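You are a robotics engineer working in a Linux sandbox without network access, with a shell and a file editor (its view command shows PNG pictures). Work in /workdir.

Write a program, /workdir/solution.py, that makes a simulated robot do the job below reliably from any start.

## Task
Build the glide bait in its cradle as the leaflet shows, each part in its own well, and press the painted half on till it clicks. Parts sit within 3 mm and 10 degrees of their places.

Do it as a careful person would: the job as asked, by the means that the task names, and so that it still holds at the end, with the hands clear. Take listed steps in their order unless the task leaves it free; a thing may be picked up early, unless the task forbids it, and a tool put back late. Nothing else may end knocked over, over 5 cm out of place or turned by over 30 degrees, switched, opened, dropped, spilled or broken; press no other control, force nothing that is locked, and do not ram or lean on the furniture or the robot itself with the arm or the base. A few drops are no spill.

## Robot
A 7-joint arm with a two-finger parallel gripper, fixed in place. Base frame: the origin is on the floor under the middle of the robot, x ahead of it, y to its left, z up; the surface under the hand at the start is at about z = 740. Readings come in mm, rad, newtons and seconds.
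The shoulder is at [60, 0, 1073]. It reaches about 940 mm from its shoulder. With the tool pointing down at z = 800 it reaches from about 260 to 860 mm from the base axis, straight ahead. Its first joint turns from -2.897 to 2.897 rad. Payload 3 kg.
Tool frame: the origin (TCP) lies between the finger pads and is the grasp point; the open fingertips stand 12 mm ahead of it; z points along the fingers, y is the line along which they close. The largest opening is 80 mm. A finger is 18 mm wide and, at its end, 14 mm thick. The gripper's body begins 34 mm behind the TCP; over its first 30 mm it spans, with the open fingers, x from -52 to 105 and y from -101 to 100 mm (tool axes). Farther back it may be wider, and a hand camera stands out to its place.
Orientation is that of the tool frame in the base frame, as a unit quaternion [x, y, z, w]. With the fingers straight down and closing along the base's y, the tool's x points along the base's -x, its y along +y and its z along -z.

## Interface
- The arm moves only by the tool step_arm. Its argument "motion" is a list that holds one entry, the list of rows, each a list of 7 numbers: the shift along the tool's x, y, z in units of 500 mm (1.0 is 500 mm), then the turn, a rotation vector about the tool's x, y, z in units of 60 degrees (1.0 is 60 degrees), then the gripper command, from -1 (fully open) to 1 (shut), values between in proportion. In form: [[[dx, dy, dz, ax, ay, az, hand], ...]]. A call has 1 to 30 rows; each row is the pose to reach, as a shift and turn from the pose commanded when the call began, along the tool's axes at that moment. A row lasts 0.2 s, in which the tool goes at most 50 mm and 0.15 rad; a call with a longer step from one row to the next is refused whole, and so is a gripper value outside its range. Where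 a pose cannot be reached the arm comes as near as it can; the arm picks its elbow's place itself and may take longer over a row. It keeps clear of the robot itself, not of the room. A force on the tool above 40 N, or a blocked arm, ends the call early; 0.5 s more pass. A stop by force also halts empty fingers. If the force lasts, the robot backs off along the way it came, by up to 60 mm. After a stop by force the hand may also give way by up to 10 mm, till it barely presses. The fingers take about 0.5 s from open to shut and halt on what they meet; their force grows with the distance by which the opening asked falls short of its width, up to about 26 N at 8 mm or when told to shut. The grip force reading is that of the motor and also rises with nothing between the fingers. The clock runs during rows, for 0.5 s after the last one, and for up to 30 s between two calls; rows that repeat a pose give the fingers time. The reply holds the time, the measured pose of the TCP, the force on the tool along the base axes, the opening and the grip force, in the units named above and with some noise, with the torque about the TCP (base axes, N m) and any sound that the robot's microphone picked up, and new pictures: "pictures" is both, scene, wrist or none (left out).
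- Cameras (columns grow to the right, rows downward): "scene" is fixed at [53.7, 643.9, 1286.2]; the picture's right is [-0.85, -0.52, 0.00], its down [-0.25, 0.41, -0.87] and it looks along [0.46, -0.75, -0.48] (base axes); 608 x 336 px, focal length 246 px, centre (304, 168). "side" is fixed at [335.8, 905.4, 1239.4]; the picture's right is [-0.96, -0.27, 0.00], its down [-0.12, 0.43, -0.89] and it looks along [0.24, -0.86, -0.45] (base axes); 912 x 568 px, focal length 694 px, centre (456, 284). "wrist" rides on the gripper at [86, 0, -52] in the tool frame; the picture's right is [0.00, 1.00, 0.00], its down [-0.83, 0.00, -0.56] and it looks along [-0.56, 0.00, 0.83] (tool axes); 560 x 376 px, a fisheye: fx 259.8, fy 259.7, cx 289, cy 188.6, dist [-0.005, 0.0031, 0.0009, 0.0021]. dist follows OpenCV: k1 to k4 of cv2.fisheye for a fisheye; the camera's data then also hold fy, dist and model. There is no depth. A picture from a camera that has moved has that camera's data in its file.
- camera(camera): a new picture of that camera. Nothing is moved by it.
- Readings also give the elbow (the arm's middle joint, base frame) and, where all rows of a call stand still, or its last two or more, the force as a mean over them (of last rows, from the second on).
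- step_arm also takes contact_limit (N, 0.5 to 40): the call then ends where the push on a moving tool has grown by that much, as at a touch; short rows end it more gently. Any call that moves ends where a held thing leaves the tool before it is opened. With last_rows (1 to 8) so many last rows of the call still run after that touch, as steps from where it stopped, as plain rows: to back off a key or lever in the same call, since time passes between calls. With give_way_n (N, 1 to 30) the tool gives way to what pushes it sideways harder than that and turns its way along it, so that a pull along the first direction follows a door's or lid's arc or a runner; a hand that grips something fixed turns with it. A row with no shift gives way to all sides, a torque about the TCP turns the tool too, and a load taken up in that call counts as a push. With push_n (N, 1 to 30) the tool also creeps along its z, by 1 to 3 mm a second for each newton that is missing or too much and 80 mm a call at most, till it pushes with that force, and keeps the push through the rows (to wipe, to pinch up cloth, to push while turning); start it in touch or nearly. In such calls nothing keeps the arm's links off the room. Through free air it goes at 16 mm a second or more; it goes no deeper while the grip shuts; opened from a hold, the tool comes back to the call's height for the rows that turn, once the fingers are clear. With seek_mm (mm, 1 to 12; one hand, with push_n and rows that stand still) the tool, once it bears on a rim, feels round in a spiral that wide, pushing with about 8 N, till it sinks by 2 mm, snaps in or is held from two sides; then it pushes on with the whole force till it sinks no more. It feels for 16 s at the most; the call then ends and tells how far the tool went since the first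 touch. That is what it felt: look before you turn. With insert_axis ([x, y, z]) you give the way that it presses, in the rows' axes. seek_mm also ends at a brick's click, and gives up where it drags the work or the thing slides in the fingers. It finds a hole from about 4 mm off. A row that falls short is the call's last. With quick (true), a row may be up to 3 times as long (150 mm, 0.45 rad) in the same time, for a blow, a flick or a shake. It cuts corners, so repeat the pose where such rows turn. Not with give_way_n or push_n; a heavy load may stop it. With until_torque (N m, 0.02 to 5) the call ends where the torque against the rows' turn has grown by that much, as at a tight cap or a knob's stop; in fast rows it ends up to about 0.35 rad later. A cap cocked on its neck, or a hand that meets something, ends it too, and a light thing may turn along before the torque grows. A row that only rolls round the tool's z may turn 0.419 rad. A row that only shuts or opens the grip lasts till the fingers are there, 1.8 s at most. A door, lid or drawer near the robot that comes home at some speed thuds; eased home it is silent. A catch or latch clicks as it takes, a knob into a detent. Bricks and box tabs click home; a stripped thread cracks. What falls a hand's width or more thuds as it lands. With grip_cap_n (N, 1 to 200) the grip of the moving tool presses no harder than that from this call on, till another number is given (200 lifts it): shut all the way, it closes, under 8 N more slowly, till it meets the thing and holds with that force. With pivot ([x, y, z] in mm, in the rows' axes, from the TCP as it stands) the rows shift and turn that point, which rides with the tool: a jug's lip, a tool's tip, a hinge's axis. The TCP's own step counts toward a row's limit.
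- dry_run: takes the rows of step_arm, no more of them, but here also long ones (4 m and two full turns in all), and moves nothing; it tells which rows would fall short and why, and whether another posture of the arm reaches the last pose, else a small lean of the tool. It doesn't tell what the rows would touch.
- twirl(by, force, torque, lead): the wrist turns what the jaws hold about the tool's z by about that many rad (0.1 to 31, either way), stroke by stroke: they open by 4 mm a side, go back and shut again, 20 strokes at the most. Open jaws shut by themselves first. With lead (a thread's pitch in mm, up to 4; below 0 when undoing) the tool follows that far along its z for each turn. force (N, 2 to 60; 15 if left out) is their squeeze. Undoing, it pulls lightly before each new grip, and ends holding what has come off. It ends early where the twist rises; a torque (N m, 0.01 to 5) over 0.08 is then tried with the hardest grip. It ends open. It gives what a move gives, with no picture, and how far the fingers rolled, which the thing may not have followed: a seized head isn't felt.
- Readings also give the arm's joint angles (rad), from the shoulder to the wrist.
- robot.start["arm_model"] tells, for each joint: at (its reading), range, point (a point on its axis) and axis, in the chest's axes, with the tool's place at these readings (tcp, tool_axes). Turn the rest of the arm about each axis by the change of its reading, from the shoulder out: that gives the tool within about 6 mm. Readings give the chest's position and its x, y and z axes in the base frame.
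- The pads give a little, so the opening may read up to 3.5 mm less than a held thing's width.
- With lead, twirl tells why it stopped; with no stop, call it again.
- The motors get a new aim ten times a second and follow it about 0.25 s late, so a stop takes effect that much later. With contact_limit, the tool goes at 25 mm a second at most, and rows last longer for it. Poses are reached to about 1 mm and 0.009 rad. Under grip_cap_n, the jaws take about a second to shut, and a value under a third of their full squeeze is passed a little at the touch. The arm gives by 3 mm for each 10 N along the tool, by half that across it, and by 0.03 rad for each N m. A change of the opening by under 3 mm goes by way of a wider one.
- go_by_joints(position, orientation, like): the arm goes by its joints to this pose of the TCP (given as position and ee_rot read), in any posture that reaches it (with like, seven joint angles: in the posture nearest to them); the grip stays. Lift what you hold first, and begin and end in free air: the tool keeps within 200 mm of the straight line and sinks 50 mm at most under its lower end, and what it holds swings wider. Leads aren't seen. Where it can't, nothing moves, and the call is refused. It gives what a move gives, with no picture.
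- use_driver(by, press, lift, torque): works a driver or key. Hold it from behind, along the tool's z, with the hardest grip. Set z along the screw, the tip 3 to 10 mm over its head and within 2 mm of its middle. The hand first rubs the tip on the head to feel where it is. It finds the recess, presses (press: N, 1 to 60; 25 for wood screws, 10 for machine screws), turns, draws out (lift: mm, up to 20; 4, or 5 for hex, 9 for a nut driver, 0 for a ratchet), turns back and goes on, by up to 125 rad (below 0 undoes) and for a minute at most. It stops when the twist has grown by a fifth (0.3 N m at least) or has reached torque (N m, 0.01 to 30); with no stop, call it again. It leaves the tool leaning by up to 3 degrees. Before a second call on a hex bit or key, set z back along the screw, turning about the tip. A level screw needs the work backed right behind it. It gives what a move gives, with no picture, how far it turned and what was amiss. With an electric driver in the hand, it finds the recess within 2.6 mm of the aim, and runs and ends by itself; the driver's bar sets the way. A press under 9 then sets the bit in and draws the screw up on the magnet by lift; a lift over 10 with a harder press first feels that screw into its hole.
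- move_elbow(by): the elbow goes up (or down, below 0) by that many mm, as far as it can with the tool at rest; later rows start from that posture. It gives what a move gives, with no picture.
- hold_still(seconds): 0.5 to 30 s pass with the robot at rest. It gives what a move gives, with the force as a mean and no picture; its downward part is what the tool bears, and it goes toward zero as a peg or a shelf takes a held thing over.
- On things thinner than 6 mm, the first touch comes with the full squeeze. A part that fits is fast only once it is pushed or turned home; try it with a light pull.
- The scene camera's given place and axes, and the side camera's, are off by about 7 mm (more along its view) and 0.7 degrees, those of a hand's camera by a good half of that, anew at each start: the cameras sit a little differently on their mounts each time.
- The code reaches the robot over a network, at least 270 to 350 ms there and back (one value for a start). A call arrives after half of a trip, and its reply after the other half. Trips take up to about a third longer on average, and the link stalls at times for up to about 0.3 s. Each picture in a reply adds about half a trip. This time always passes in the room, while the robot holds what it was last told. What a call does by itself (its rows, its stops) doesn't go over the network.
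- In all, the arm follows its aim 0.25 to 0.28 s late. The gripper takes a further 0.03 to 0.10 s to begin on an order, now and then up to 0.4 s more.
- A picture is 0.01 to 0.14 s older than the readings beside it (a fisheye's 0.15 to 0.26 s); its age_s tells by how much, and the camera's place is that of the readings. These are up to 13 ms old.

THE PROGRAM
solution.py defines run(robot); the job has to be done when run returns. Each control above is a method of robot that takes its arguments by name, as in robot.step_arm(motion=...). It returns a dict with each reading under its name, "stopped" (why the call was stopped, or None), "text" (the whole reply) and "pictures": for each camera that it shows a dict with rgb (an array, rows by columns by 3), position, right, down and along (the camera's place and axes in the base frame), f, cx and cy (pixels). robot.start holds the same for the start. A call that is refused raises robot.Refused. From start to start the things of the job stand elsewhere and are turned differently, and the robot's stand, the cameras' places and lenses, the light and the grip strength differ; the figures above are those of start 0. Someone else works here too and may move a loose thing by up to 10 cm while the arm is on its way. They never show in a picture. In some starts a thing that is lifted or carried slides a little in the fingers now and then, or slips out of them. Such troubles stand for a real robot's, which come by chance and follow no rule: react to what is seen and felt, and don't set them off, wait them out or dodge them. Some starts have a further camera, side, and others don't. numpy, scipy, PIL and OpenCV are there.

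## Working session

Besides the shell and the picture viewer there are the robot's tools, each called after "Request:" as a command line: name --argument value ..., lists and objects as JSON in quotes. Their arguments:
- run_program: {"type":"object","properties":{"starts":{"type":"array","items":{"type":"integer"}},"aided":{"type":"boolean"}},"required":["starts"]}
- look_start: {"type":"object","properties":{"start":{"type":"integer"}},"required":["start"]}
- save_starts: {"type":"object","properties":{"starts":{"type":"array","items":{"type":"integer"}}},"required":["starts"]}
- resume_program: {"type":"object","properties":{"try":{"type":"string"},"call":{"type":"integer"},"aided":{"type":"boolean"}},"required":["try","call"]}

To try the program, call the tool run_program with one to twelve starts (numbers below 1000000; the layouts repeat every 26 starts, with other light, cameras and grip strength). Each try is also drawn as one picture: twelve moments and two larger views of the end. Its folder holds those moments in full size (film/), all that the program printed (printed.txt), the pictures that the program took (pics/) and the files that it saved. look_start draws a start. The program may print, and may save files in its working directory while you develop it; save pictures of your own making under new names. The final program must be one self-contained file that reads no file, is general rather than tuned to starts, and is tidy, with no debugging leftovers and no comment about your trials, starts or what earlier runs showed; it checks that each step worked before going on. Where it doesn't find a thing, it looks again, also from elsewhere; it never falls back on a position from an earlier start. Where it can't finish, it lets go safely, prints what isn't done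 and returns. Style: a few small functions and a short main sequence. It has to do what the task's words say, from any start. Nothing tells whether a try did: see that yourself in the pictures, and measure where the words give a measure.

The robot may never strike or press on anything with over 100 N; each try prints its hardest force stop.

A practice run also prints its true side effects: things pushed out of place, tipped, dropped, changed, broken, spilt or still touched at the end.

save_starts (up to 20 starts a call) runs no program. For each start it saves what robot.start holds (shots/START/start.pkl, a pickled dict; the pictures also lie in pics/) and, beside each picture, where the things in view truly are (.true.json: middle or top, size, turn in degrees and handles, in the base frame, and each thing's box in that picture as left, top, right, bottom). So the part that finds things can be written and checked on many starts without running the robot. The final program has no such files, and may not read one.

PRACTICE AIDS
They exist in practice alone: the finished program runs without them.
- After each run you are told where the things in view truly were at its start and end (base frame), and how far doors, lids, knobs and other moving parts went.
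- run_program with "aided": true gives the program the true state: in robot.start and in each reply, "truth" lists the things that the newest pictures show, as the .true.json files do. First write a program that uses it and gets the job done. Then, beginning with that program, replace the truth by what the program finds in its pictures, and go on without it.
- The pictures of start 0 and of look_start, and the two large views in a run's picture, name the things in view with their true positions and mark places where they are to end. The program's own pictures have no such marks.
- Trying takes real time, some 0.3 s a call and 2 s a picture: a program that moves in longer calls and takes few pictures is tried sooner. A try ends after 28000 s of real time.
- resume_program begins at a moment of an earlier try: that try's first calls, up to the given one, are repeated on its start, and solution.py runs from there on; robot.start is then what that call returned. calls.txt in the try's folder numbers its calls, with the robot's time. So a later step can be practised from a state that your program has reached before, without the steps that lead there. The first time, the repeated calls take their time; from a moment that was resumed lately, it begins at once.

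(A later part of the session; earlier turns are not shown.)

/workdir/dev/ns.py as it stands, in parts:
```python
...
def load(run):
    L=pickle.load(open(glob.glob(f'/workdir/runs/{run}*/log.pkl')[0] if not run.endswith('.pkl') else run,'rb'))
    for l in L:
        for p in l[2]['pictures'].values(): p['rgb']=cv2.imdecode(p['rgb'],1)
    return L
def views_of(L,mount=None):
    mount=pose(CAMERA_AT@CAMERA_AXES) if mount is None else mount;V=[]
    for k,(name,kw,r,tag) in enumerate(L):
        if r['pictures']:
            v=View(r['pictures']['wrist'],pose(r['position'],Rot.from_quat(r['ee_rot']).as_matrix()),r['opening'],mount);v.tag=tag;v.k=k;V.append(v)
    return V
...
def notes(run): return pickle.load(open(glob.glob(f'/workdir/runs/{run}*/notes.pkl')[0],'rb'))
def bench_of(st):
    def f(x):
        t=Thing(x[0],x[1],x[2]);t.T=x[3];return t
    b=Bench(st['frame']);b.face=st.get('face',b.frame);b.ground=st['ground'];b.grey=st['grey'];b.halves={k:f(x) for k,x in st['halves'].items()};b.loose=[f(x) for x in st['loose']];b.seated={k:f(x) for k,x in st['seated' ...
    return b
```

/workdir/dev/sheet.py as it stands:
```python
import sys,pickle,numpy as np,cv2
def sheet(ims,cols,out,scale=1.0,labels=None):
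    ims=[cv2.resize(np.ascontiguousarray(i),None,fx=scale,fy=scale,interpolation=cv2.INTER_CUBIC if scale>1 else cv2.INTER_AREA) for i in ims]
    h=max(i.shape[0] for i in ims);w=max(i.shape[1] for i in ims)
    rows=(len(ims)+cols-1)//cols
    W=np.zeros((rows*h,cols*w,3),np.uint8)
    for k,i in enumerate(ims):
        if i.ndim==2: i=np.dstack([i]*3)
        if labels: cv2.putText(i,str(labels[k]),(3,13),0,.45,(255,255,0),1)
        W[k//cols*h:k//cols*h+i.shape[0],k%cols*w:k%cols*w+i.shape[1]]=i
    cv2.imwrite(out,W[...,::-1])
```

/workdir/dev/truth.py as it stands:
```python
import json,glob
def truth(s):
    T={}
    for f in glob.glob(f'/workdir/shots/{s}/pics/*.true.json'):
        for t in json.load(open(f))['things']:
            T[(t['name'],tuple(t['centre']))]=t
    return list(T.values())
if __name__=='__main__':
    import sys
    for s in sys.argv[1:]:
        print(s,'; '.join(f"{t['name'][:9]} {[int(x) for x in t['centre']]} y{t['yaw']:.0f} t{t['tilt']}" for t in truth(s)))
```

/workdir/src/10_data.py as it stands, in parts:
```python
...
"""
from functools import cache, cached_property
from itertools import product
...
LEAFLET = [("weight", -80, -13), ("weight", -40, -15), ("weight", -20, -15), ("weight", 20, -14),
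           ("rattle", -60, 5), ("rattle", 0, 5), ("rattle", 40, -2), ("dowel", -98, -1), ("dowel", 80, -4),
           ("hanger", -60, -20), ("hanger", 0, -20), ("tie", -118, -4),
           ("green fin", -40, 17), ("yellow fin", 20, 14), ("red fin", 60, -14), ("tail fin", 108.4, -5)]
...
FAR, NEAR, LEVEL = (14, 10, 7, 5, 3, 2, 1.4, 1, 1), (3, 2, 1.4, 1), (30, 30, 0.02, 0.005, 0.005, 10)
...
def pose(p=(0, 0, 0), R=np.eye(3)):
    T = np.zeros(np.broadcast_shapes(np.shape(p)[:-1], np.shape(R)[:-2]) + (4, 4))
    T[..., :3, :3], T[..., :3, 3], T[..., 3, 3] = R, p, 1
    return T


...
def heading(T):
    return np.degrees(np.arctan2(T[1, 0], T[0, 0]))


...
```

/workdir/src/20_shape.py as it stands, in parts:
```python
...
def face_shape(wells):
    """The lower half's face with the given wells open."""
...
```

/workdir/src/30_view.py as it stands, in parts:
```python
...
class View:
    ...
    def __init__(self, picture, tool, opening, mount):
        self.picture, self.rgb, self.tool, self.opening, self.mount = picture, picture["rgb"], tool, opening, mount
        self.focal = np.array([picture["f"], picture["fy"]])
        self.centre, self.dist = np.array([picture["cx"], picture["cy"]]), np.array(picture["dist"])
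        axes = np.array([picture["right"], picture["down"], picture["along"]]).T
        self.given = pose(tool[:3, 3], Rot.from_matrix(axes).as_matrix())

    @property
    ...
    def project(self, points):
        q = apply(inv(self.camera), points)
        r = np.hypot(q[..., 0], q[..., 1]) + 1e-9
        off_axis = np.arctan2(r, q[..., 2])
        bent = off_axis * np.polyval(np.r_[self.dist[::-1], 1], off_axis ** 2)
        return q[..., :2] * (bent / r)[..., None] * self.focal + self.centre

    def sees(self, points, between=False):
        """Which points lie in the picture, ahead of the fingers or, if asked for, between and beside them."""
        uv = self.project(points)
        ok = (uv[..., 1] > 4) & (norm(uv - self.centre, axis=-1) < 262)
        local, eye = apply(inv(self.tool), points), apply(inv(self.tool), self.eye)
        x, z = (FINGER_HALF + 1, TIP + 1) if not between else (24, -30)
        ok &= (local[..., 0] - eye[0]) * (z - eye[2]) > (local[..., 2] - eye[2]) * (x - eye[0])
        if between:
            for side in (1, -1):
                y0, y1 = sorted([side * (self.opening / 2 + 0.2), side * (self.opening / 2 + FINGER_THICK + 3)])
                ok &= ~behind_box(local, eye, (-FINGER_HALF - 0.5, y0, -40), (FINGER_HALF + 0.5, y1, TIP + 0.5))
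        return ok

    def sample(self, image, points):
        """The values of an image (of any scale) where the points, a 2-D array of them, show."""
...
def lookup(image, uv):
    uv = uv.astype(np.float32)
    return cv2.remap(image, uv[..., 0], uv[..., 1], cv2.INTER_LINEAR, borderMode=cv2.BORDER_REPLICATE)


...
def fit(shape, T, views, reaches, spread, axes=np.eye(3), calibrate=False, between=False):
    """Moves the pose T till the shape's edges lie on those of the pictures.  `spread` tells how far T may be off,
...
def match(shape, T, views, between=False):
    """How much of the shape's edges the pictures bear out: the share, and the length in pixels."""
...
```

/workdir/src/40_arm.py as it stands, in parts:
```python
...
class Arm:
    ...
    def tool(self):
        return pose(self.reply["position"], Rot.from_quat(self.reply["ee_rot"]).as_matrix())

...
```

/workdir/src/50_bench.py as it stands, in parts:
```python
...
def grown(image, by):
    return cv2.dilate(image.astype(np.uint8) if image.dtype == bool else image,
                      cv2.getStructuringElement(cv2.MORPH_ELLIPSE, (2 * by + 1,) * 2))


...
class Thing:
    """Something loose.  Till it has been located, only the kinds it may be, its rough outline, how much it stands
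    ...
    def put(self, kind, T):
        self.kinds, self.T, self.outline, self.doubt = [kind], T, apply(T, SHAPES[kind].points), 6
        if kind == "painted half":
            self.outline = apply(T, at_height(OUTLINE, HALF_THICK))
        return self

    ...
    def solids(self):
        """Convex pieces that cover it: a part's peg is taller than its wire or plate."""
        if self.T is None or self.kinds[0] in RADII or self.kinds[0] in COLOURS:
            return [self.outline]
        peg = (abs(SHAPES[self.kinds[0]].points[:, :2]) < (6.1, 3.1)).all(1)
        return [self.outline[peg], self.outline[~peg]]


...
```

```bash
cd /workdir; cat src/80_handle.py src/90_halves.py; cat dev/rec.py dev/build.sh
```

```text
# ------------------------------------------------------------------------------------------------- handling
def drawn_back(tool, by=25):
    return tool @ pose((0, 0, -by))


def close_on(arm, tool, width):
    """Brings the open fingers to the pose, shuts them and checks that they hold something of that width."""
    arm.move(tool, step=4, contact_limit=6)
    note("approach", bool(arm.reply["stopped"]), apply(inv(arm.tool), tool[:3, 3]), arm.reply["ft_force"])  #dev
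    if norm((arm.tool - tool)[:3, 3]) > 3:
        raise Trouble("the fingers met something on their way")
    arm.fingers(0)
    note("closed", arm.reply["opening"], width, arm.reply["ft_force"])  #dev
    if not arm.holds(width):
        raise Trouble("the fingers did not close on it as planned")


def take(arm, bench, thing, plan, views):
    """Picks a part up.  Returns its pose in the tool's frame."""
    shape = SHAPES[thing.kinds[0]]
    arm.fingers(plan.opening)
    tag("hover")  #dev
    view = arm.picture(*way(arm, bench, drawn_back(plan.pick)))
    T = fit(shape, thing.T, views + [view], NEAR[2:], (2, 2, 2, 3, 3, 3), between=True)
    note("hover", T[:3, 3] - thing.T[:3, 3], match(shape, T, [view], True), T=T, kind=thing.kinds[0])  #dev
    if match(shape, T, [view], True)[0] < 0.25:
        raise Trouble("it is not where it was")
    tool = pose((T - thing.T)[:3, 3]) @ plan.pick
    close_on(arm, tool, plan.width)
    held = pose(apply(inv(arm.tool), tool[:3, 3]) * (1, 0, 1)) @ inv(plan.grip)
    arm.go(drawn_back(raised(arm.aim, 14), 8), step=10)
    return held


def carry(arm, bench, thing, place, held):
    """Brings the held thing to a pose.  Returns how it sits in the fingers there, and a picture."""
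    load = apply(held, SHAPES[thing.kinds[0]].points[::3])
    tag("carry")  #dev
    view = arm.picture(*way(arm, bench, place @ inv(held), without=thing, load=load), step=30)
    if not arm.holds(None):
        raise Trouble("it slipped out of the fingers")
    return in_hand(thing.kinds[0], held, view), view


def lower(arm, tool, limit):
    """Lowers the tool to a pose, or till it meets that force.  Returns how far short it stays."""
    arm.move(raised(tool, -0.5), step=2.5, contact_limit=limit)
    note("lowered", (arm.tool - tool)[:3, 3], arm.reply["ft_force"], bool(arm.reply["stopped"]))  #dev
    return (arm.tool - tool)[2, 3]


def set_in(arm, bench, thing, seat, held):
    """Lowers the held thing into its seat, a pose in the bait's frame; where it meets a rim, it looks again and
    then tries the points round about.  Tells whether it is in, and how it sits in the fingers."""
    for attempt, aside in enumerate(np.vstack([np.zeros((2, 2)), circle(1.7, 6), circle(3.3, 10)])):
        if attempt in (0, 1, 2, 8):
            held, view = carry(arm, bench, thing, raised(bench.face @ seat, 17), held)
            if thing in bench.loose:
                bench.follow([view])
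        tool = bench.face @ pose((*aside, 0)) @ seat @ inv(held)
        arm.go(raised(tool, 13), step=10)
        if lower(arm, tool, 5) < 3.3:
            return True, held
    arm.go(raised(arm.aim, 20), step=10)
    return False, held


def let_go(arm, by):
    """Opens the fingers by so much and draws them back.  Returns a picture from there."""
    arm.fingers(min(arm.reply["opening"] + by, 80))
    tag("let go")  #dev
    return arm.picture(drawn_back(arm.aim), step=10)


def put_down(arm, bench, thing, place, held):
    """Sets the held thing down on the bench."""
    held, _ = carry(arm, bench, thing, raised(place, 12), held)
    lower(arm, raised(place @ inv(held), -4), 2.5)
    thing.put(thing.kinds[0], arm.tool @ held).weight = 2
    let_go(arm, 14)


def upright_at(bench, point):
    """The tool's pose with the fingertips at a point of the bait's frame, closing along the bait."""
    tools = bench.face @ pose(np.add(point, TIP * UP), rot(z=np.array([90, 270])) @ DOWN)
    return tools[awkwardness(tools).argmin()]


def press(arm, bench, point, force):
    """Presses with the shut fingertips on a point of the bait's frame.  Returns how far above it they end."""
    tool = upright_at(bench, point)
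    arm.go(*way(arm, bench, raised(tool, 18)))
    arm.fingers(0)
    arm.move(raised(tool, -1 - force / 2), step=1.2, contact_limit=force)
    height = (arm.tool - tool)[2, 3]
    note("pressed", point, height, arm.reply["ft_force"], arm.reply["stopped"])  #dev
    arm.go(raised(tool, 25), step=10)
    return height


def ease_tail(arm, bench, well):
    """The tail fin overhangs and tips out of its well unless its peg leans on the well's front wall.  So it is
    pushed flat and forward, and then let go slowly from under a finger.  Returns a picture of it."""
    tool = upright_at(bench, (*well[1:], 2.8))
    arm.fingers(20)
    if norm((arm.aim - tool)[:3, 3]) < 16:
        tool = tool @ pose(R=rot(z=180 * (angle(arm.aim[:3, 0], tool[:3, 0]) > 90)))
        arm.go(raised(tool, 2), step=2)
    else:
        arm.go(*way(arm, bench, raised(tool, 24)), raised(tool, 12), rest=2)
    arm.move(tool, step=0.7, contact_limit=4)
    arm.fingers(0)
    arm.go(pose(-0.8 * bench.face[:3, 0]) @ arm.aim, rest=3)
    arm.fingers(20)
    tag("ease")  #dev
    return arm.picture(raised(arm.aim, 18), step=0.7)


def back_off(arm):
    """Lets go of what may be left between the fingers and rises."""
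    arm.fingers(min(max(arm.reply["opening"] + 6, arm.grip), 80))
    arm.move(drawn_back(raised(arm.aim, 30), 20), step=15, rest=2)


# ------------------------------------------------------------------------------------------------- the parts
def sits(arm, bench, well, views):
    """Makes sure that a part sits in its well, and presses it down if it stands high.  If it does not sit, it is
    listed as loose again."""
    thing = bench.seated[well]
    for attempt in range(8):
        bench.follow(views)
        height = seat_height(bench, well, views)
        if height < SEATED:
            return True
        if attempt and height > 10 or attempt == (7 if well[0] == "tail fin" else 3):
            break
        if well[0] == "tail fin" and height < 10:
            ease_tail(arm, bench, well)
        elif attempt:
            press(arm, bench, (*well[1:], 9 + SEAT_Z), 5)
        views = look_at(arm, bench, thing, 2)
    del bench.seated[well]
    bench.mislay(well[0], thing.T[:3, 3])
    return False


def move_part(arm, bench, thing, views, well):
    """Takes a part to its well, or to the table if it cannot be held for that.  Tells whether it is in the well."""
    plan = plan_step(bench, thing, well)
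    if not plan:
        thing.weight = 0.21
        raise Trouble("the fingers have no room")
    note("plan", well, "insert" if plan.into_well else "park", plan.cost, plan.width, plan.opening, "lean", angle(plan.pick[:3, 2], -UP), angle((plan.place @ plan.grip)[:3, 2], -UP), "grip", plan.grip[:3, 3])  #dev
    held, place = take(arm, bench, thing, plan, views), plan.place
    if plan.into_well:
        done, held = set_in(arm, bench, thing, inv(bench.face) @ place, held)
        if done:
            view = ease_tail(arm, bench, well) if well[0] == "tail fin" else let_go(arm, 5)
            bench.loose.remove(thing)
            bench.seated[well] = thing.put(well[0], bench.well(well))
            return sits(arm, bench, well, [view])
        place = standing(well[0], place[:3, :3], free_spot(bench, thing))
    put_down(arm, bench, thing, place, held)
    return False


def fill(arm, bench, well):
    """Gets a part into the well.  After a mishap it looks for the part under the hand, then everywhere."""
    for _ in range(8):
        thing, views = find(arm, bench, well[0])
        try:
            if move_part(arm, bench, thing, views, well):
                return
        except Trouble as trouble:
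            print(f"{well[0]}: {trouble}")
            note("TROUBLE", well[0], trouble)  #dev
            if arm.grip == 0 and thing in bench.loose:
                bench.loose.remove(thing)
                thing = bench.mislay(well[0], arm.tool[:3, 3])
            back_off(arm)
            if thing in bench.loose and not locate(arm, bench, thing):
                survey(arm, bench)
    raise Trouble(f"a {well[0]} is not in its well")


def fill_all(arm, bench):
    """Fills the wells in the leaflet's order and goes over them all once more."""
    for _ in range(3):
        for well in LEAFLET:
            if well not in bench.seated:
                checkpoint(arm, bench)  #dev
                fill(arm, bench, well)
        checkpoint(arm, bench)  #dev
        tag("check")  #dev
        views = look_over(arm, bench, bench.face, 4)
        if not bench.follow(views):
            raise Trouble("the lower half has left the cradle")
        if all([seat_height(bench, well, views) < SEATED or sits(arm, bench, well, views) for well in LEAFLET]):
            return
    raise Trouble("not all parts sit in their wells")


# ------------------------------------------------------------------------------------------------- the halves
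def half_grip(bench, name):
    """The tool's pose in the frame of a half: low on the lower half, the tips just under the painted half's rim."""
    choices = pose((*HALF_GRIP, 1 if name == "lower half" else TIP - 1.5), rot(z=np.array([0, 180])) @ DOWN)
    return choices[(awkwardness(bench.halves[name].T @ choices) + awkwardness(bench.face @ choices)).argmin()]


def move_half(arm, bench, name, height):
    """Takes a half by its edges and lowers it to that height over the bait's place, or else puts it back.
    Tells whether it got there."""
    half, grip = bench.halves[name], half_grip(bench, name)
    top = max(bench.face[2, 3], half.T[2, 3]) + height + 26
    arm.fingers(74)
    tag("half hover")  #dev
    view = arm.picture(*way(arm, bench, drawn_back(half.T @ grip, 35)))
    T = fit(SHAPES[name], half.T, [view], (5, *NEAR), (1, 1, 0.02, 0.005, 0.005, 0.3), between=True)
    note("half hover", apply(inv(half.T), T[:3, 3]), heading(inv(half.T) @ T), match(SHAPES[name], T, [view], True))  #dev
    if match(SHAPES[name], T, [view], True)[0] < 0.5 or norm((T - half.T)[:3, 3]) > 3:
        raise Trouble("it is not where it was")
    close_on(arm, half.T @ grip, 58)
    held = inv(arm.tool) @ half.T
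    held[1, 3] -= apply(held, (*HALF_GRIP, 0))[1]
    over = [raised(T, top - T[2, 3]) for T in (half.T, bench.face)]
    arm.go(*over @ inv(held), step=20)
    done, held = set_in(arm, bench, half, pose(height * UP), held)
    if done:
        let_go(arm, 12)
    else:
        arm.go(*over[::-1] @ inv(held), step=20)
        put_down(arm, bench, half, half.T, held)
    return done


def seat_lower_half(arm, bench):
    for _ in range(5):
        try:
            done = move_half(arm, bench, "lower half", 0)
        except Trouble as trouble:
            print(f"lower half: {trouble}")
            note("TROUBLE", "lower half", trouble)  #dev
            done = back_off(arm)
        T = locate_large(arm, bench, "lower half", bench.frame if done else None)
        bench.put_half("lower half", T)
        if norm(apply(inv(bench.frame) @ T, at_height(OUTLINE, 0)) - at_height(OUTLINE, 0), axis=1).max() < 4:
            bench.frame = bench.face = levelled(T)
            return
    raise Trouble("the lower half is not in the cradle")


def draw_forward(arm, bench):
    """Draws the painted half away from the leaflet with the fingertips if the hand has no room to grip it there.
    Tells whether it did."""
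    half, pulls = bench.halves["painted half"], np.arange(0, 24, 2)
    shifts = pose(-pulls[:, None] * bench.frame[:3, 1])
    _, hand = bench.gaps(shifts @ half.T @ half_grip(bench, "painted half"), 74)
    note("pull", hand)  #dev
    if hand[2] > 0:
        return False
    shift = shifts[np.argmax(np.append(hand[:-1] > 0, True))]
    hook = drawn_back(half.T @ pose((HALF_GRIP[0], 41, 0), rot(z=-3) @ rot(x=12) @ rot(z=90) @ DOWN), TIP)
    arm.fingers(60)
    arm.go(*way(arm, bench, raised(hook, 25)), rest=2)
    if lower(arm, hook, 3) < 3:
        arm.move(shifts[2] @ shift @ arm.aim, step=4, contact_limit=8)
    arm.go(raised(inv(shifts[1]) @ arm.aim, 30), step=10)
    half.put("painted half", shift @ half.T)
    return True


def press_home(arm, bench):
    """Presses the painted half down in the middle, then near its ends, till it has clicked and is down."""
    bench.put_half("painted half", raised(bench.face, 4))
    for (x, y), force in zip(PRESS_POINTS * 2, (18, 18, 18, 30, 30, 30)):
        if press(arm, bench, (x, y, HALF_THICK + LID_Z), force) < 2 and "snap" in arm.sounds:
            return True
    return False


def close_bait(arm, bench):
    """Sets the painted half on the pegs, presses it home and looks whether it lies there."""
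    arm.sounds = ""
    for _ in range(8):
        T = locate_large(arm, bench, "painted half", bench.halves["painted half"].T)
        bench.put_half("painted half", T)
        if "snap" in arm.sounds:
            if norm(apply(inv(bench.face), T[:3, 3])) > 4:
                break
            return
        try:
            if draw_forward(arm, bench):
                continue
            if not move_half(arm, bench, "painted half", 4.5):
                fill_all(arm, bench)
            elif not press_home(arm, bench):
                break
        except Trouble as trouble:
            print(f"painted half: {trouble}")
            note("TROUBLE", "painted half", trouble)  #dev
            back_off(arm)
    raise Trouble("the painted half has not clicked home")


def run(robot):
    arm = Arm(robot)
    try:
        bench = get_bearings(arm)
        seat_lower_half(arm, bench)
        bench.put_half("painted half", locate_large(arm, bench, "painted half"))
        survey(arm, bench)
        fill_all(arm, bench)
        close_bait(arm, bench)
        print("Done: the glide bait is built and has clicked shut.")
    except Trouble as trouble:
        print("Not done:", trouble)
    back_off(arm)


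# ================================================================= development only
import pickle as _pk, traceback as _tb, time as _tm, copy as _cp
np.set_printoptions(suppress=True, linewidth=250, precision=1)
_NOTES, _STATES, _WALL = [], [], 4200
def _fmt(a):
    if isinstance(a, (float, np.floating)): return '%.2f' % a
    if isinstance(a, (tuple, list)): return '(' + ' '.join(map(_fmt, a)) + ')'
    if isinstance(a, np.ndarray) and a.size == 3 and abs(a).max() <= 1.001: return np.array2string(a, precision=2)
    return str(a)
def note(*a, **kw):
    line = '%d t%.0f ' % (len(_ROBOT.log) - 1, _ROBOT.log[-1][2].get('t', 0)) + ' '.join(map(_fmt, a))
    _NOTES.append((len(_ROBOT.log) - 1, line, a[0], kw))
    open('notes.txt', 'a').write(line + '\n')
def tag(t): _ROBOT.tag = t
def checkpoint(arm, bench):
    f = lambda t: (t.kinds, t.outline, t.weight, t.T)
    _STATES.append(dict(call=len(_ROBOT.log) - 1, mount=arm.mount.copy(), aim=arm.aim, grip=arm.grip, frame=bench.frame, face=bench.face, ground=bench.ground, grey=bench.grey,
                        halves={k: f(t) for k, t in bench.halves.items()}, loose=[f(t) for t in bench.loose], seated={k: f(t) for k, t in bench.seated.items()}))
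class _Rec:
    def __init__(s, robot):
        s._r, s.Refused, s.start, s.log, s.tag = robot, robot.Refused, robot.start, [], ''
        s.t0 = _tm.time()
        s._keep('start', {}, robot.start)
    def _keep(s, name, kw, rep):
        r = dict(rep); r['pictures'] = {}
        for c, p in (rep.get('pictures') or {}).items():
            if c == 'wrist':
                p = dict(p); p['rgb'] = cv2.imencode('.png', p['rgb'])[1]; r['pictures'][c] = p
        s.log.append((name, kw, r, s.tag))
    def __getattr__(s, name):
        def call(**kw):
            if _tm.time() - s.t0 > _WALL: raise RuntimeError('wall cap')
            rep = getattr(s._r, name)(**kw); s._keep(name, kw, rep); return rep
        return call
_run = run
def run(robot):
    global _ROBOT
    r = _ROBOT = _Rec(robot); t = _tm.process_time(); w = _tm.time()
    try: _run(r)
    except Exception: print(_tb.format_exc()[-1500:])
    _pk.dump(r.log, open('log.pkl', 'wb')); _pk.dump((_NOTES, _STATES), open('notes.pkl', 'wb'))
    print('calls', len(r.log) - 1, 'pictures', sum(1 for l in r.log if l[2]['pictures']), 'cpu %.0f wall %.0f' % (_tm.process_time() - t, _tm.time() - w), 'sim', r.log[-1][2].get('t'))
#!/bin/bash
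# build.sh [extra dev files]: concatenates the pieces into solution.py
cd /workdir; cat src/*.py "$@" > solution.py; python3 -m py_compile solution.py && wc -l solution.py
```

```bash
cd /workdir; cat dev/ns.py dev/brief.py dev/plantest.py dev/resume.py; ls runs; python3 dev/brief.py 021_start27 | head -150
```

```text
"""loads the src pieces into one namespace for offline work"""
import glob,sys,pickle,os
sys.path.insert(0,'/workdir/dev')
for _f in sorted(glob.glob('/workdir/src/*.py')): exec(compile(open(_f).read(),_f,'exec'))
from sheet import sheet
np.set_printoptions(suppress=True,linewidth=170,precision=2)
def bright(im,k=None):
    k=k or 230/np.percentile(im,99);return np.clip(im*k,0,255).astype(np.uint8)
def new_mount(): return pose([0,42.0,-92.3])@np.eye(4)
def overlay(view,items,centre,half=None,n=240,**sight):
    c=view.project(np.array(centre,float)); half=half or 45
    k=n/(2*half); M=np.array([[k,0,n/2-k*c[0]],[0,k,n/2-k*c[1]]])
    im=bright(cv2.warpAffine(view.rgb,M,(n,n),flags=cv2.INTER_CUBIC))
    for shape,T,col in items:
        uv=seen_edges(shape,T,view,**sight)[1]
        for q in uv*k+M[:,2]: cv2.circle(im,tuple((q*8).astype(int).tolist()),6,col,-1,cv2.LINE_AA,3)
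    return im
def old_views(f,mount):
    V=[]
    for l in pickle.load(open(f,'rb')):
        pic=l['rep']['pictures']['wrist'];v=View(pic,pose(l['p'],l['R']),80,mount);v.tag=l['tag']
        v.given=pose(pic['position'],v.given[:3,:3]);V.append(v)
    return V
def load(run):
    L=pickle.load(open(glob.glob(f'/workdir/runs/{run}*/log.pkl')[0] if not run.endswith('.pkl') else run,'rb'))
    for l in L:
        for p in l[2]['pictures'].values(): p['rgb']=cv2.imdecode(p['rgb'],1)
    return L
def views_of(L,mount=None):
    mount=pose(CAMERA_AT@CAMERA_AXES) if mount is None else mount;V=[]
    for k,(name,kw,r,tag) in enumerate(L):
        if r['pictures']:
            v=View(r['pictures']['wrist'],pose(r['position'],Rot.from_quat(r['ee_rot']).as_matrix()),r['opening'],mount);v.tag=tag;v.k=k;V.append(v)
    return V
from truth import truth
def true_bench(s):
    t=[t for t in truth(s) if t['name'].startswith('lower')][0]
    return pose([*t['centre'][:2],773],rot(z=t['yaw']))@pose([0,-103,6.4])
def calibrated(run,s):
    f=f'/workdir/dev/cache/{run}_mount.pkl';V=views_of(load(run))
    if os.path.exists(f): V[0].mount[:],T=pickle.load(open(f,'rb'));return V,T
    L=[v for v in V if v.tag=='cal'];face=face_shape(LEAFLET)
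    T=fit(face,true_bench(s)@pose([0,103,-6.4]),L,(10,7,5,3,2,1.4,1,1),calibrate=True)
    print(s,T[:3,3],rotvec(T),V[0].mount[:3,3]-CAMERA_AT@CAMERA_AXES,rotvec(V[0].mount),np.round(match(face,T,L),2))
    for v in L: del v.tensor
    pickle.dump((V[0].mount,T),open(f,'wb'));return V,T
def note(*a,**k): pass
def tag(*a): pass
def notes(run): return pickle.load(open(glob.glob(f'/workdir/runs/{run}*/notes.pkl')[0],'rb'))
def bench_of(st):
    def f(x):
        t=Thing(x[0],x[1],x[2]);t.T=x[3];return t
    b=Bench(st['frame']);b.face=st.get('face',b.frame);b.ground=st['ground'];b.grey=st['grey'];b.halves={k:f(x) for k,x in st['halves'].items()};b.loose=[f(x) for x in st['loose']];b.seated={k:f(x) for k,x in st['seated'].items()}
    return b
import sys,re,glob
def nums(s): return re.findall(r'-?\d+\.?\d*|inf',s)
lo,hi=0,1e9
for run in sys.argv[1:]:
    if ':' in run: run,lo,hi=run.split(':');lo=int(lo);hi=int(hi)
    f=glob.glob(f'/workdir/runs/{run}/notes.txt')[0];print('==',f)
    out=''
    for l in open(f):
        l=re.sub(r'\s+',' ',l.strip()).replace('[ ','[').replace(' ]',']');w=l.split(' ',3);k=w[2]
        if not lo<=int(w[0])<=hi or k in('spot','face','mount','off','pull'): continue
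        n=nums(w[3])
        if k=='hover': out+=f' hov{n[3]}'
        elif k=='approach': out+=' app'+('!' if 'True' in l else '')+' '+','.join(n[:3])
        elif k=='closed': out+=f' w{n[0]}'
        elif k=='lowered': out+=f' L{float(n[2]):.1f}'
        elif k=='seat': out+=f' S{float(n[0]):.1f}/{n[1][1:]}'
        elif k=='in': out+=f' ih({n[6]} {n[7][1:]}>{n[8][1:]})'
        elif k=='plan': out+=' |'+re.sub(r'\(.*?\) ','',w[3]).replace('.00','').split(' grip')[0]
        elif k=='see': out+='\n'+w[0]+' '+re.sub(r'^\(.*?\) ','',w[3])
        else: out+='\n'+l[:210]
    print(out)
exec(open('/workdir/dev/ns.py').read())
import time
np.set_printoptions(precision=0)
NAMES={'grey':'weight','brass':'rattle','blue':'dowel','short':'hanger','long':'tie','green':'green fin','yellow':'yellow fin','red':'red fin','orange':'tail fin'}
def true_things(s):
    out=[]
    for t in truth(s):
        k=NAMES.get(t['name'].split()[0])
        if not k: continue
        tilt=t['tilt'];up=unit(np.array(RESTS[k][0],float));ax=unit(np.cross(up,UP))
        if k=='hanger' and tilt>80: ax=np.array([0,1.,0]) if t['centre'][2] in(746,755) else np.array([-1.,0,0])
        if k=='tie' and tilt>80: ax=np.array([1.,0,0])
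        R=rot(z=t['yaw'])@rot(*(ax*tilt));P=SHAPES[k].points@R.T
        T=pose(np.array(t['centre'])-(P.max(0)+P.min(0))/2,R)
        low=apply(T,SHAPES[k].points)[:,2].min();g=740 if low<745 else 749
        if abs(low-g)<3:T=raised(T,g-low)
        out.append((Thing([],None).put(k,T),tilt))
    return out
G=[]
def note(*a,**k): G.append(a[1])
if __name__=='__main__':
  for s in map(int,sys.argv[1:]):
    B=true_bench(s) if s!=1 else true_bench(4);b=Bench(B);b.halves={'lower half':Thing([],None).put('lower half',B),'painted half':Thing([],None).put('painted half',B@pose([0,195,-22.4]))}
    b.ground=fixtures(pose((0,260,0)));stamp(b.ground,rectangle(-570,-455,130,235),CLOTH_TOP);stamp(b.ground,np.array([(472,150),(480,200),(520,238),(590,200),(590,130),(520,128.)]),CLOTH_TOP)
    th=true_things(s);b.loose=[t for t,_ in th];line=[];t0=time.time()
    for w in LEAFLET:
        c=[(t,tl) for t,tl in th if t.kinds[0]==w[0] and t in b.loose]
        if c:
            t,tl=c[0];xy=b.local(t.middle)[:2];out='';G.clear()
            if next_look(b,t,[],pose([500,0,900],DOWN),30) is None: out+=' NOLOOK'
            for n in range(4):
                p=plan_step(b,t,w)
                if p is None: out+=' FAIL';break
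                if n or not p.into_well or p.cost>5 or G: out+=f" | {'ins' if p.into_well else 'park'} {G or ''} c{p.cost:.1f} w{p.width} lean {angle(p.pick[:3,2],-UP):.0f}/{angle((p.place@p.grip)[:3,2],-UP):.0f} res{angle(p.place[:3,2],UP):.0f}"
                G.clear()
                if p.into_well: break
                up=p.place[2,:3];up=(unit(np.array(RESTS[w[0]][0],float)) if w[0] not in RADII else UP) if up[2]>.9 else up;R=swing(p.place[:3,:3]@up,UP)@p.place[:3,:3]
                t.put(w[0],standing(w[0],R,at_height(p.place[:2,3],740))).weight=2
            if out: line.append(f'   {w[0]} t{tl} {xy}{out}\n')
            b.loose.remove(t)
        b.seated[w]=Thing([],None).put(w[0],b.well(w))
    print(s,'%.0fs'%(time.time()-t0),'\n'+''.join(line),end='')
"""resume.py RUN K 'body': builds solution.py that restores checkpoint K of RUN and runs the body"""
exec(open('/workdir/dev/ns.py').read())
import base64,zlib,subprocess
N,S=notes(sys.argv[1]);st=S[int(sys.argv[2])];print('call',st['call'])
body=sys.argv[3].replace('\\n','\n').replace('\n','\n    ')
open('/tmp/resume_part.py','w').write(f'''

def run(robot):
    import pickle, base64, zlib
    st = pickle.loads(zlib.decompress(base64.b64decode({base64.b64encode(zlib.compress(pickle.dumps(st)))!r})))
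    arm = Arm(robot); arm.mount[:] = st['mount']; arm.aim, arm.grip = st['aim'], st['grip']
    def f(x):
        t = Thing(x[0], x[1], x[2]); t.T = x[3]; return t
    bench = b = Bench(st['frame']); b.ground = st['ground']; b.grey = st['grey']
    b.halves = {{k: f(x) for k, x in st['halves'].items()}}; b.loose = [f(x) for x in st['loose']]; b.seated = {{k: f(x) for k, x in st['seated'].items()}}
    checkpoint(arm, bench)
    {body}
''')
subprocess.run(['/workdir/dev/build.sh','/tmp/resume_part.py','/workdir/dev/rec.py'])
003_start0
004_start0
005_start3
006_start3
007_start3
008_start0
008_start12
008_start19
008_start9
009_start3
010_start3
011_start3
012_start3
013_start15
013_start3
013_start7
013_start9
014_start3
015_start15
016_start0
016_start15
017_start15
018_start0
018_start15
018_start3
019_start0
019_start15
020_start0
020_start15
021_start26
021_start27
021_start28
021_start30
021_start32
021_start37
022_start27
022_start30
022_start32
== /workdir/runs/021_start27/notes.txt

10 t43 located lower half [-54.6 102.3 -6.4] [0.36 0.08 -0.23] (0.98 0.22)
14 t62 located cradle [0.2 4.8 -1.3] [-1.4 -0.3 0.1] (0.96 0.55)
16 t68 half hover [-0.19 -0.14 0.] -0.04 (0.94 1739.68) app 0.23,-0.8,0.25 w56.50 ih(1.16 .87>.95) L1.0
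27 t98 located lower half [0.1 -0. 1.2] [0.11 0.05 0.14] (0.99 0.27)
33 t128 located painted half [-2.7 195.2 -22.4] [-0. -0. -0.54] (0.77 0.40 0.88 0.54 0.55 0.55 0.65 0.49 0.79 0.52 0.46 0.41)
54 t195 stock ((red -285 95 1.00) (tai -287 21 1.00) (yel -414 -32 1.00) (gre -196 174 1.00) (wei 390 -60 0.24) (wei 355 -52 0.18) (rat 421 -49 0.68) (rat 222 -15 0.66) (wei 268 8 0.63) (dow 384 21 0.60) (rat 2
56 0.63 weight [266.4 6.7 -20.8] up [0.01 0.01 1.] 0.81 [0. -0.] |insert 0.41 12 20 lean 0 0 hov0.82 app 0.79,-0.67,-0.02 w10.60 ih(0.20 .79>.80) L0.5 S0.3/.68
68 0.63 weight [230.8 199.5 -20.4] up [0. -0.01 1.] 0.76 [0. -0.1] |insert 0.44 12 20 lean 0 0 hov0.86 app 0.32,-0.53,-0.39 w10.50 ih(0.51 .80>.82) L0.9 S0.5/.69
81 0.60 weight [364.1 207.7 -20.6] up [0. -0.02 1.] 0.68 [0.1 -0.1] |insert 0.71 12 20 lean 0 0 hov0.65 app 0.82,-0.13,-0.16 w10.50 ih(1.08 .79>.83) L8.9 ih(3.79 .76>.81) L8.2 ih(3.79 .76>.81) L8.6 L9.1 L8.8 L9.0 L8.7 L8.2 ih(5.59 .75>.80) L9.0 L9.0 L9.1 L9.2 L9.0 L8.9 L8.8 L9.0 L8.9 L8.9 ih(5.36 .70>.74) L5.0
135 2 weight [88.6 -160.1 -29.8] up [0.01 -0. 1.] 0.81 [-0. 0.] |insert 0.41 12 20 lean 0 0 hov0.79 app 0.68,-0.94,-0.01 w10.80 ih(0.35 .74>.78) L0.3 S0.9/.63
147 0.51 dowel [291.6 139.3 -20.8] up [-0.01 0.01 1.] 0.85 [-0.1 0.5]
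149 0.46 hanger [285.9 92. -20.8] up [-0.01 0.39 0.92] 0.66 [0.2 -0.3]
151 0.35 weight [234.5 274.3 -29.9] up [-0.03 -0.01 1.] 0.72 [0. -0.]
151 t466 give 8 |park 5.88 None 18 lean 33.95 33.95 hov0.79 app! -0.4,0.1,6.1
154 t498 TROUBLE weight the fingers met something on their way
158 0.35 weight [234.1 274.3 -30.1] up [0. -0. 1.] 0.72 [0. -0.]
160 0.35 weight [234.3 274.3 -29.8] up [0.01 0. 1.] 0.74 [0. -0.]
160 t515 give 8 |park 9.97 12 20 lean 45 45 hov0.88 app! -0.5,0.8,3.6
163 t536 TROUBLE weight the fingers met something on their way
167 0.35 weight [234.4 274.5 -29.3] up [-0.01 -0.01 1.] 0.65 [0. 0.]
169 0.35 weight [234.6 274.3 -29.7] up [-0.02 0. 1.] 0.67 [0. -0.]
169 t553 give 8 |park 9.92 12 20 lean 45 45 hov0.89 app 0.36,-0.98,-0.17 w10.30 ih(6.79 .64>.81) L4.3
181 2 weight [90. -160.5 -30.] up [-0. -0. 1.] 0.82 [0. 0.] |insert 0.40 12 20 lean 0 0 hov0.85 app 0.25,-0.02,-0.5 w10.70 ih(2.97 .68>.76) L0.5 S0.2/.75
193 0.68 rattle [419.9 -49.6 -30.2] up [0. -0.01 1.] 0.89 [0.4 -1.1] |insert 0.42 12 20 lean 0 0 hov0.86 app -0.22,0.98,-0.2 w10.40 ih(0.38 .80>.86) L0.3 S0.6/.81
206 0.66 weight [219.6 -24.6 -25.2] up [1. 0. 0.09] 0.08 [0.2 -0.4]
208 0.63 rattle [230.1 26.6 -21.] up [-0.01 -0. 1.] 0.85 [0.4 -1.3] |insert 0.41 12 20 lean 0 0 hov0.89 app -0.26,-0.76,0.57 w10.60 ih(2.96 .63>.74) L-0.1 S0.4/.77
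238 t752 stock ((red -286 96 1.00) (tai -288 21 1.00) (yel -414 -33 1.00) (gre -197 175 1.00) (wei 390 -61 0.25) (wei 360 -53 0.18) (rat 291 3 0.61) (dow 384 22 0.53) (wei 287 95 0.43) (wei 431 109 0.40) (wei 2
240 0.61 rattle [290.5 2. -21.] up [-0. -0. 1.] 0.82 [0.3 -1.3] |insert 0.41 12 20 lean 0 0 hov0.86 app 0.11,-0.15,-0.32 w10.50 ih(6.15 .74>.84) L7.9 ih(6.64 .69>.80) L0.5 S0.0/.85
255 0.53 dowel [383.7 21.5 -29.6] up [0.01 -0.01 1.] 0.77 [-0.4 0.6] |insert 0.44 8 16 lean 0 0 hov0.83 app -0.14,-0.13,-0.27 w6.50 ih(5.07 .57>.70) L0.8 S0.7/.74
268 0.51 dowel [291.8 139.5 -20.9] up [0. 0. 1.] 0.87 [-0.2 0.5] |insert 0.40 8 16 lean 0 0 hov0.82 app 0.66,0.16,-0.13 w6.70
274 t866 TROUBLE dowel stopped in row 12: the held thing left the tool; the commanded pose is now the measured one
278 3 dowel [108.2 5.6 -25.1] up [0.99 0.01 0.11] 0.59 [0. -0.1]
279 3 dowel [90.1 14. -5.4] up [-0.08 -0.26 0.96] 0.50 [0.1 -0.1]
280 3 dowel [78.7 -4.5 -7.6] up [-0.06 -0.07 1.] 0.55 [0.1 -0.1]
282 3 dowel [67.8 -12.4 11.3] up [-0.13 -0.01 0.99] 0.32 [0.1 -0.1]
302 t1006 stock ((red -285 95 1.00) (tai -288 21 1.00) (yel -414 -33 1.00) (gre -197 174 1.00) (wei 389 -61 0.25) (wei 207 83 0.51) (wei 287 95 0.43) (wei 431 110 0.35) (wei -216 284 0.19) (wei 222 291 0.24) (w
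304 0.51 dowel [207. 80.8 -21.] up [-0. -0. 1.] 0.86 [-0.3 0.5] |insert 0.40 8 16 lean 0 0 hov0.84 app -0.,1.4,-0.9 w6.70 ih(5.46 .58>.72) L8.3 ih(6.03 .62>.70) L0.2 S0.6/.69
319 0.43 hanger [285.8 91.9 -21.2] up [-0.01 0.39 0.92] 0.69 [0.2 -0.3] |insert 1.47 6 14 lean 22.97 0.01 hov0.60 app 0.75,0.12,0.15 w4.80 ih(5.68 .64>.73) L0.8 S1.1/.70
333 0.35 hanger [430.9 113.7 -30.3] up [0. 0.01 1.] 0.59 [0. -0.1]
335 0.35 hanger [431. 113.9 -30.] up [0. 0.02 1.] 0.61 [0. -0.1] |insert 0.48 6 14 lean 0 0.01 hov0.73 app -0.67,-0.21,0.71 w4.80 ih(1.23 .68>.74) L0.3 S0.9/.69
348 0.25 tie [385.8 -59.5 -30.] up [-0.02 0.01 1.] 0.53 [0. -0.1]
349 0.25 tie [385. -58.6 -29.7] up [0.01 0.05 1.] 0.64 [0.2 -0.2] |insert 0.43 6 14 lean 0 0.01 hov0.72 app 0.52,0.56,-0.42 w4.70 ih(3.17 .75>.75) L0.6 S-0.1/.68
362 1.00 green fin [-182.4 158.4 -20.9] up [-0.01 -0. 1.] 0.81 [-0.2 -0.8] |insert 1.34 12 20 lean 6 6 hov0.82 app -0.,0.4,-1. w11.40 ih(1.77 .62>.82) L-0.1 S1.8/.74
374 1.00 yellow fin [-399.6 -20.8 -29.6] up [-0.05 -0.29 0.95] 0.90 [0.3 -1.8] |insert 3.92 12 20 lean 12.85 6 hov0.88 app -0.46,-0.17,0.31 w10.80 ih(0.96 .75>.86) L7.6 ih(1.22 .76>.85) L7.6 ih(1.63 .75>.86) L8.5 L8.4 L8.7 L7.4 L0.5 S0.6/.66
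403 1.00 red fin [-290.3 104.2 -20.6] up [0. 0.04 1.] 0.85 [1.1 -0.5] |insert 1.33 6 14 lean 0 0.01 hov0.81 app 0.46,-0.66,0.26 w5.00
409 t1386 TROUBLE red fin stopped in row 8: the held thing left the tool; the commanded pose is now the measured one
413 3 red fin [-247.7 25.8 -20.8] up [-0.43 0.3 -0.85] 0.38 [0.7 -0.7]
414 3 red fin [-252. 13.6 -21.3] up [-0.17 0.32 0.93] 0.48 [0.7 -0.8]
415 3 red fin [-251.9 13.3 -21.1] up [-0.16 0.31 0.94] 0.47 [0.7 -0.8]
436 t1522 stock ((red -274 52 1.00) (tai -287 21 1.00) (wei -600 54 0.19) (wei 365 232 0.18) (wei -229 276 0.17) (wei 247 387 0.22))
438 1.00 red fin [-277.6 63.2 -21.] up [0. 0.31 0.95] 0.81 [1.2 -0.5] |park 0.90 12 20 lean 12.07 6 hov0.85 app -0.11,-0.11,0.34 w10.90 ih(3.75 .80>.86) L4.8
450 2 red fin [-90.5 -163.6 -30.1] up [-0. 0.33 0.94] 0.83 [0.9 -0.2] |insert 1.58 12 20 lean 13.22 6 hov0.85 app 0.2,-0.05,-0.57 w11.40 ih(0.89 .74>.78) L8.2 ih(1.32 .68>.79) L8.3 ih(5.06 .76>.80) L8.2 L8.2 L8.2 L8.3 L8.4 L8.1 ih(1.52 .78>.80) L8.0 L8.1 L8.2 L8.2 L8.2 L8.2 L8.1 L8.1 L7.9 L8.2 ih(4.48 .65>.81) L4.3
503 2 red fin [-0.7 -161.9 -29.5] up [-0. 0.33 0.95] 0.86 [1.2 -0.4] |insert 1.58 12 20 lean 7.04 12 hov0.92 app 0.33,-0.43,-0.2 w11.40 ih(3.39 .79>.81) L7.6 ih(3.58 .78>.82) L7.4 ih(2.25 .80>.83) L7.6 L7.6 L7.6 L7.6 L7.6 L7.7 ih(0.77 .78>.83) L7.6 L7.6 L7.5 L7.4 L7.6 L7.5 L7.4 L7.6 L7.4 L7.5 ih(2.61 .69>.88) L3.8
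555 2 red fin [-0.4 -161.9 -29.5] up [-0.01 0.33 0.95] 0.85 [1.3 -0.5] |insert 1.58 12 20 lean 7 12 hov0.91 app 0.91,0.58,-0.53 w11.10 ih(5.77 .74>.78) L7.8 ih(3.34 .73>.77) L7.8 ih(3.18 .72>.80) L8.0 L7.6 L7.8 L7.8 L7.8 L7.8 ih(5.76 .74>.78) L7.6 L7.9 L7.6 L7.6 L7.8 L7.6 L7.9 L7.7 L7.7 L7.7 ih(4.20 .75>.82) L3.7
607 2 red fin [0.1 -161.7 -29.8] up [-0. 0.33 0.95] 0.85 [1.3 -0.4] |insert 1.90 6 16 lean 12.37 0.01 hov0.83 app 0.54,-0.26,-0.3 w5.00 ih(0.64 .81>.84) L8.4 ih(0.88 .79>.81) L7.4 ih(1.01 .79>.85) L8.4 L8.3 L8.2 L7.8 L8.4 L8.2 ih(0.83 .83>.85) L8.3 L8.3 L8.1 L8.3 L8.3 L8.2 L8.3 L8.5 L8.1 L8.2 ih(0.79 .85>.88) L4.5
659 2 red fin [0.5 -162.1 -29.3] up [0.01 0.34 0.94] 0.86 [1. -0.1] |insert 1.93 6 16 lean 12.78 0.01 hov0.85 app 0.4,0.38,0.58 w5.10 ih(1.28 .62>.81) L8.3 ih(1.30 .65>.82) L8.0 ih(1.54 .70>.86) L8.7 L8.3 L8.5 L8.3 L8.9 L8.6 ih(1.61 .76>.85) L8.6 L8.9 L8.7 L8.8 L8.5 L8.6 L8.7 L8.6 L8.6 L8.6 ih(1.19 .73>.88) L4.8
711 2 red fin [0.1 -162. -29.4] up [0.01 0.33 0.94] 0.87 [1.1 -0.2] |insert 1.59 12 20 lean 7.41 12 hov0.89 app 1.,-1.6,1.1 w11.00 ih(1.57 .70>.81) L6.9 ih(1.66 .73>.77) L6.8 ih(1.48 .67>.80) L-0.4 S2.5/.84
729 1.00 tail fin [-321.5 20.4 -20.6] up [-0.13 -0. 0.99] 0.87 [0.8 -1.2] |insert 1.45 12 20 lean 7.48 0.01 hov0.86 app 0.22,0.64,0.09 w11.10 ih(1.08 .80>.90) L-0.0 S2.4/.78 S0.4/.78 S0.3/.72 S0.2/.75 S0.2/.70 S1.0/.76 S1.4/.72 S0.6/.73 S5.1/.80 S5.1/.81 S0.7/.75 S0.8/.66 S0.7/.59 S0.5/.55 S-0.7/.68 S1.0/.72 S0.9/.74 S-0.2/.76 S2.3/.83
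758 t2184 located painted half [-1.8 195.4 -22.4] [-0. -0. -0.48] (0.77 0.47 0.87 0.57 0.52 0.53 0.61 0.51 0.78 0.52 0.48 0.44) L-0.5
769 t2222 located painted half [-2. 191.5 -22.4] [-0. -0. -0.82] (0.78 0.49 0.88 0.56 0.56 0.55 0.63 0.51 0.77 0.50 0.47 0.43)
771 t2233 half hover [1.2 -0.5 -0.] 0.14 (0.80 707.70) app 0.54,0.75,-0.15 w56.80 ih(3.52 .55>.75) L-0.1
782 t2262 HEARD snap
783 t2263 pressed (-15 -1 16.60) -0.85 (-8.30 -5.90 22.60) None
789 t2282 located painted half [-0.37 0.17 0.59] [0. 0. -0.24] (0.83 0.50 0.61 0.51 0.98 0.63 0.48 0.38 0.45 0.39 0.54 0.48)
```

```bash
cd /workdir; cp -r src /tmp/src_021; python3 - <<'E'
import re
def sub(f,a,b,n=1):
    s=open(f).read(); assert s.count(a)>=1,(f,a); 
    if n==1: assert s.count(a)==1,(f,a,s.count(a))
    open(f,'w').write(s.replace(a,b))
# ---- view masks
sub('src/10_data.py','from functools import cache','from copy import copy\nfrom functools import cache')
sub('src/30_view.py','''        self.given = pose(tool[:3, 3], Rot.from_matrix(axes).as_matrix())
''','''        self.given, self.blind = pose(tool[:3, 3], Rot.from_matrix(axes).as_matrix()), None
''')
sub('src/30_view.py','''        return ok

    def sample(''','''        return ok if self.blind is None or not len(uv) else ok & (lookup(self.blind, uv[None])[0] == 0)

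    def past(self, solids):
        """The same view, blind where the convex bodies show."""
        view, blind = copy(self), np.zeros(self.rgb.shape[:2], np.uint8)
        for solid in solids:
            cv2.fillConvexPoly(blind, cv2.convexHull(np.int32(self.project(solid))), 255)
        view.blind = grown(blind, 2)
        return view

    def sample(''')
E
cat > /tmp/f1.py <<'E'
exec(open('/workdir/dev/ns.py').read())
for run in sys.argv[1:]:
    N,S=notes(run);L=load(run);V={v.k:v for v in views_of(L,S[0]['mount'])}
    ih={n[0]:n[3] for n in N if n[2]=='in hand'}
    print(run);out=[]
    for n in N:
        if n[2]!='face' or n[0] not in ih: continue
        st=[s for s in S if s['call']<=n[0]][-1];b=bench_of(st);v=V[n[0]];h=ih[n[0]]
        shape=face_shape([w for w in LEAFLET if w not in b.seated])
        held=Thing([],None).put(h['kind'],h['T0'])
        r=[]
        for vv in (v,v.past([s for t in [held,*b.seated.values()] for s in t.solids()])):
            T=fit(shape,b.face,[vv],(5,*NEAR),(1,1,0.02,0.005,0.005,0.4));d=inv(b.frame)@T
            r.append('%5.1f %5.1f %5.2f s%.2f/%4d'%(d[0,3],d[1,3],heading(d),*match(shape,T,[vv])))
        out.append('%4d %-10s'%(n[0],h['kind'])+' | '.join(r))
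        v.__dict__.pop('tensor',None)
    print('\n'.join(out))
E
python3 /tmp/f1.py 021_start27
```

```text
021_start27
  62 weight     -0.2  -0.0  0.07 s0.96/1499 |  -0.2  -0.0  0.07 s0.97/1471
  75 weight     -0.8  -0.1 -0.09 s0.95/1316 |  -0.8  -0.1 -0.09 s0.97/1288
  89 weight     -1.3   0.3 -0.27 s0.96/1249 |  -1.3   0.3 -0.27 s0.96/1229
  92 weight     -1.1   0.4 -0.30 s0.95/1260 |  -1.1   0.4 -0.30 s0.96/1236
  95 weight     -1.0   0.4 -0.28 s0.94/1254 |  -1.0   0.4 -0.28 s0.96/1230
 108 weight     -0.5  -0.1 -0.56 s0.96/1256 |  -0.5  -0.1 -0.56 s0.96/1232
 141 weight     -0.7  -0.2 -0.53 s0.96/1251 |  -0.7  -0.2 -0.53 s0.97/1227
 187 weight     -0.7  -0.3 -0.63 s0.92/1057 |  -0.7  -0.3 -0.63 s0.93/1036
 200 rattle     -0.8  -0.4 -0.65 s0.97/1098 |  -0.8  -0.4 -0.64 s0.99/1052
 214 rattle     -0.8  -0.7 -0.35 s0.93/1207 |  -0.8  -0.7 -0.35 s0.94/1163
 246 rattle     -1.1  -0.7 -0.06 s0.96/ 868 |  -1.2  -0.7 -0.06 s0.97/ 847
 249 rattle     -1.0  -0.6  0.00 s0.96/ 875 |  -1.0  -0.6 -0.00 s0.97/ 851
 262 dowel      -1.2  -0.8  0.19 s0.95/ 815 |  -1.2  -0.8  0.19 s0.95/ 815
 310 dowel      -0.4  -0.2 -0.22 s0.86/ 502 |  -0.4  -0.2 -0.21 s0.87/ 493
 313 dowel      -0.2  -0.1 -0.26 s0.84/ 500 |  -0.2  -0.0 -0.29 s0.84/ 492
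 327 hanger     -0.1  -0.3 -0.01 s0.97/ 893 |  -0.1  -0.3 -0.01 s0.98/ 876
 342 hanger     -0.0   0.4 -0.28 s0.96/ 765 |  -0.0   0.4 -0.27 s0.97/ 738
 356 tie        -0.2   0.2 -0.44 s0.94/ 732 |  -0.2   0.2 -0.44 s0.97/ 692
 368 green fin  -0.4   0.5 -0.38 s0.85/1256 |  -0.4   0.5 -0.38 s0.89/1110
 382 yellow fin -0.4   0.4 -0.33 s0.89/1304 |  -0.4   0.4 -0.33 s0.95/1108
 385 yellow fin -0.3   0.5 -0.27 s0.89/1301 |  -0.3   0.5 -0.27 s0.94/1108
 388 yellow fin -0.4   0.5 -0.26 s0.91/1302 |  -0.4   0.5 -0.26 s0.94/1118
 457 red fin    -0.4  -1.8 -1.83 s0.62/ 487 |  -1.0  -1.7 -1.71 s0.76/ 316
 460 red fin    -0.8  -1.5 -1.74 s0.61/ 474 |  -1.2  -1.4 -1.62 s0.73/ 291
 463 red fin    -0.9  -0.5 -0.66 s0.66/ 380 |  -0.9  -0.5 -0.64 s0.92/ 210
 476 red fin    -1.1  -0.1 -0.65 s0.65/ 387 |  -1.0  -0.2 -0.63 s0.93/ 212
 509 red fin    -0.8  -0.6 -0.67 s0.71/ 324 |  -0.8  -0.6 -0.70 s0.94/ 201
 512 red fin    -1.0  -0.3 -0.64 s0.67/ 368 |  -1.0  -0.3 -0.64 s0.92/ 224
 515 red fin    -0.9  -0.3 -0.64 s0.63/ 387 |  -0.9  -0.3 -0.64 s0.93/ 222
 528 red fin    -0.2  -3.5 -1.48 s0.60/ 466 |   0.4  -3.4 -1.51 s0.81/ 318
 561 red fin    -1.2  -0.3 -0.76 s0.65/ 398 |   0.4  -3.1 -1.68 s0.81/ 312
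 564 red fin    -0.7  -2.3 -1.94 s0.55/ 477 |  -1.3  -1.5 -1.72 s0.75/ 318
 567 red fin    -0.1  -3.7 -1.43 s0.63/ 473 |   0.2  -3.7 -1.46 s0.83/ 318
 580 red fin    -0.9  -0.4 -0.66 s0.67/ 360 |  -0.9  -0.4 -0.66 s0.91/ 226
 613 red fin    -0.5   0.3 -0.72 s0.90/ 627 |  -0.5   0.2 -0.68 s0.92/ 589
 616 red fin    -0.7  -0.1 -0.67 s0.92/ 655 |  -0.8   0.0 -0.71 s0.95/ 607
 619 red fin    -0.8   0.0 -0.69 s0.93/ 662 |  -0.8   0.1 -0.72 s0.95/ 614
 632 red fin    -0.9   0.0 -0.86 s0.93/ 659 |  -0.9   0.1 -0.88 s0.95/ 611
 665 red fin    -0.6   0.1 -0.82 s0.96/ 653 |  -0.7   0.2 -0.85 s0.98/ 609
 668 red fin    -0.7  -0.1 -0.78 s0.94/ 663 |  -0.7   0.0 -0.81 s0.97/ 615
 671 red fin    -0.6   0.2 -0.56 s0.93/ 658 |  -0.6   0.3 -0.59 s0.95/ 606
 684 red fin    -0.8   0.2 -0.46 s0.93/ 662 |  -0.8   0.3 -0.50 s0.97/ 614
 717 red fin    -1.9  -0.4 -1.19 s0.55/ 507 |  -1.7  -0.0 -0.78 s0.87/ 307
 720 red fin    -1.1   0.2 -0.38 s0.67/ 511 |  -1.2   0.2 -0.40 s0.93/ 320
 723 red fin    -1.1  -1.4 -1.45 s0.51/ 517 |  -1.2  -0.1 -0.47 s0.92/ 307
 736 tail fin   -0.7   0.2 -0.46 s0.91/ 511 |  -0.9   0.3 -0.51 s0.95/ 312
```

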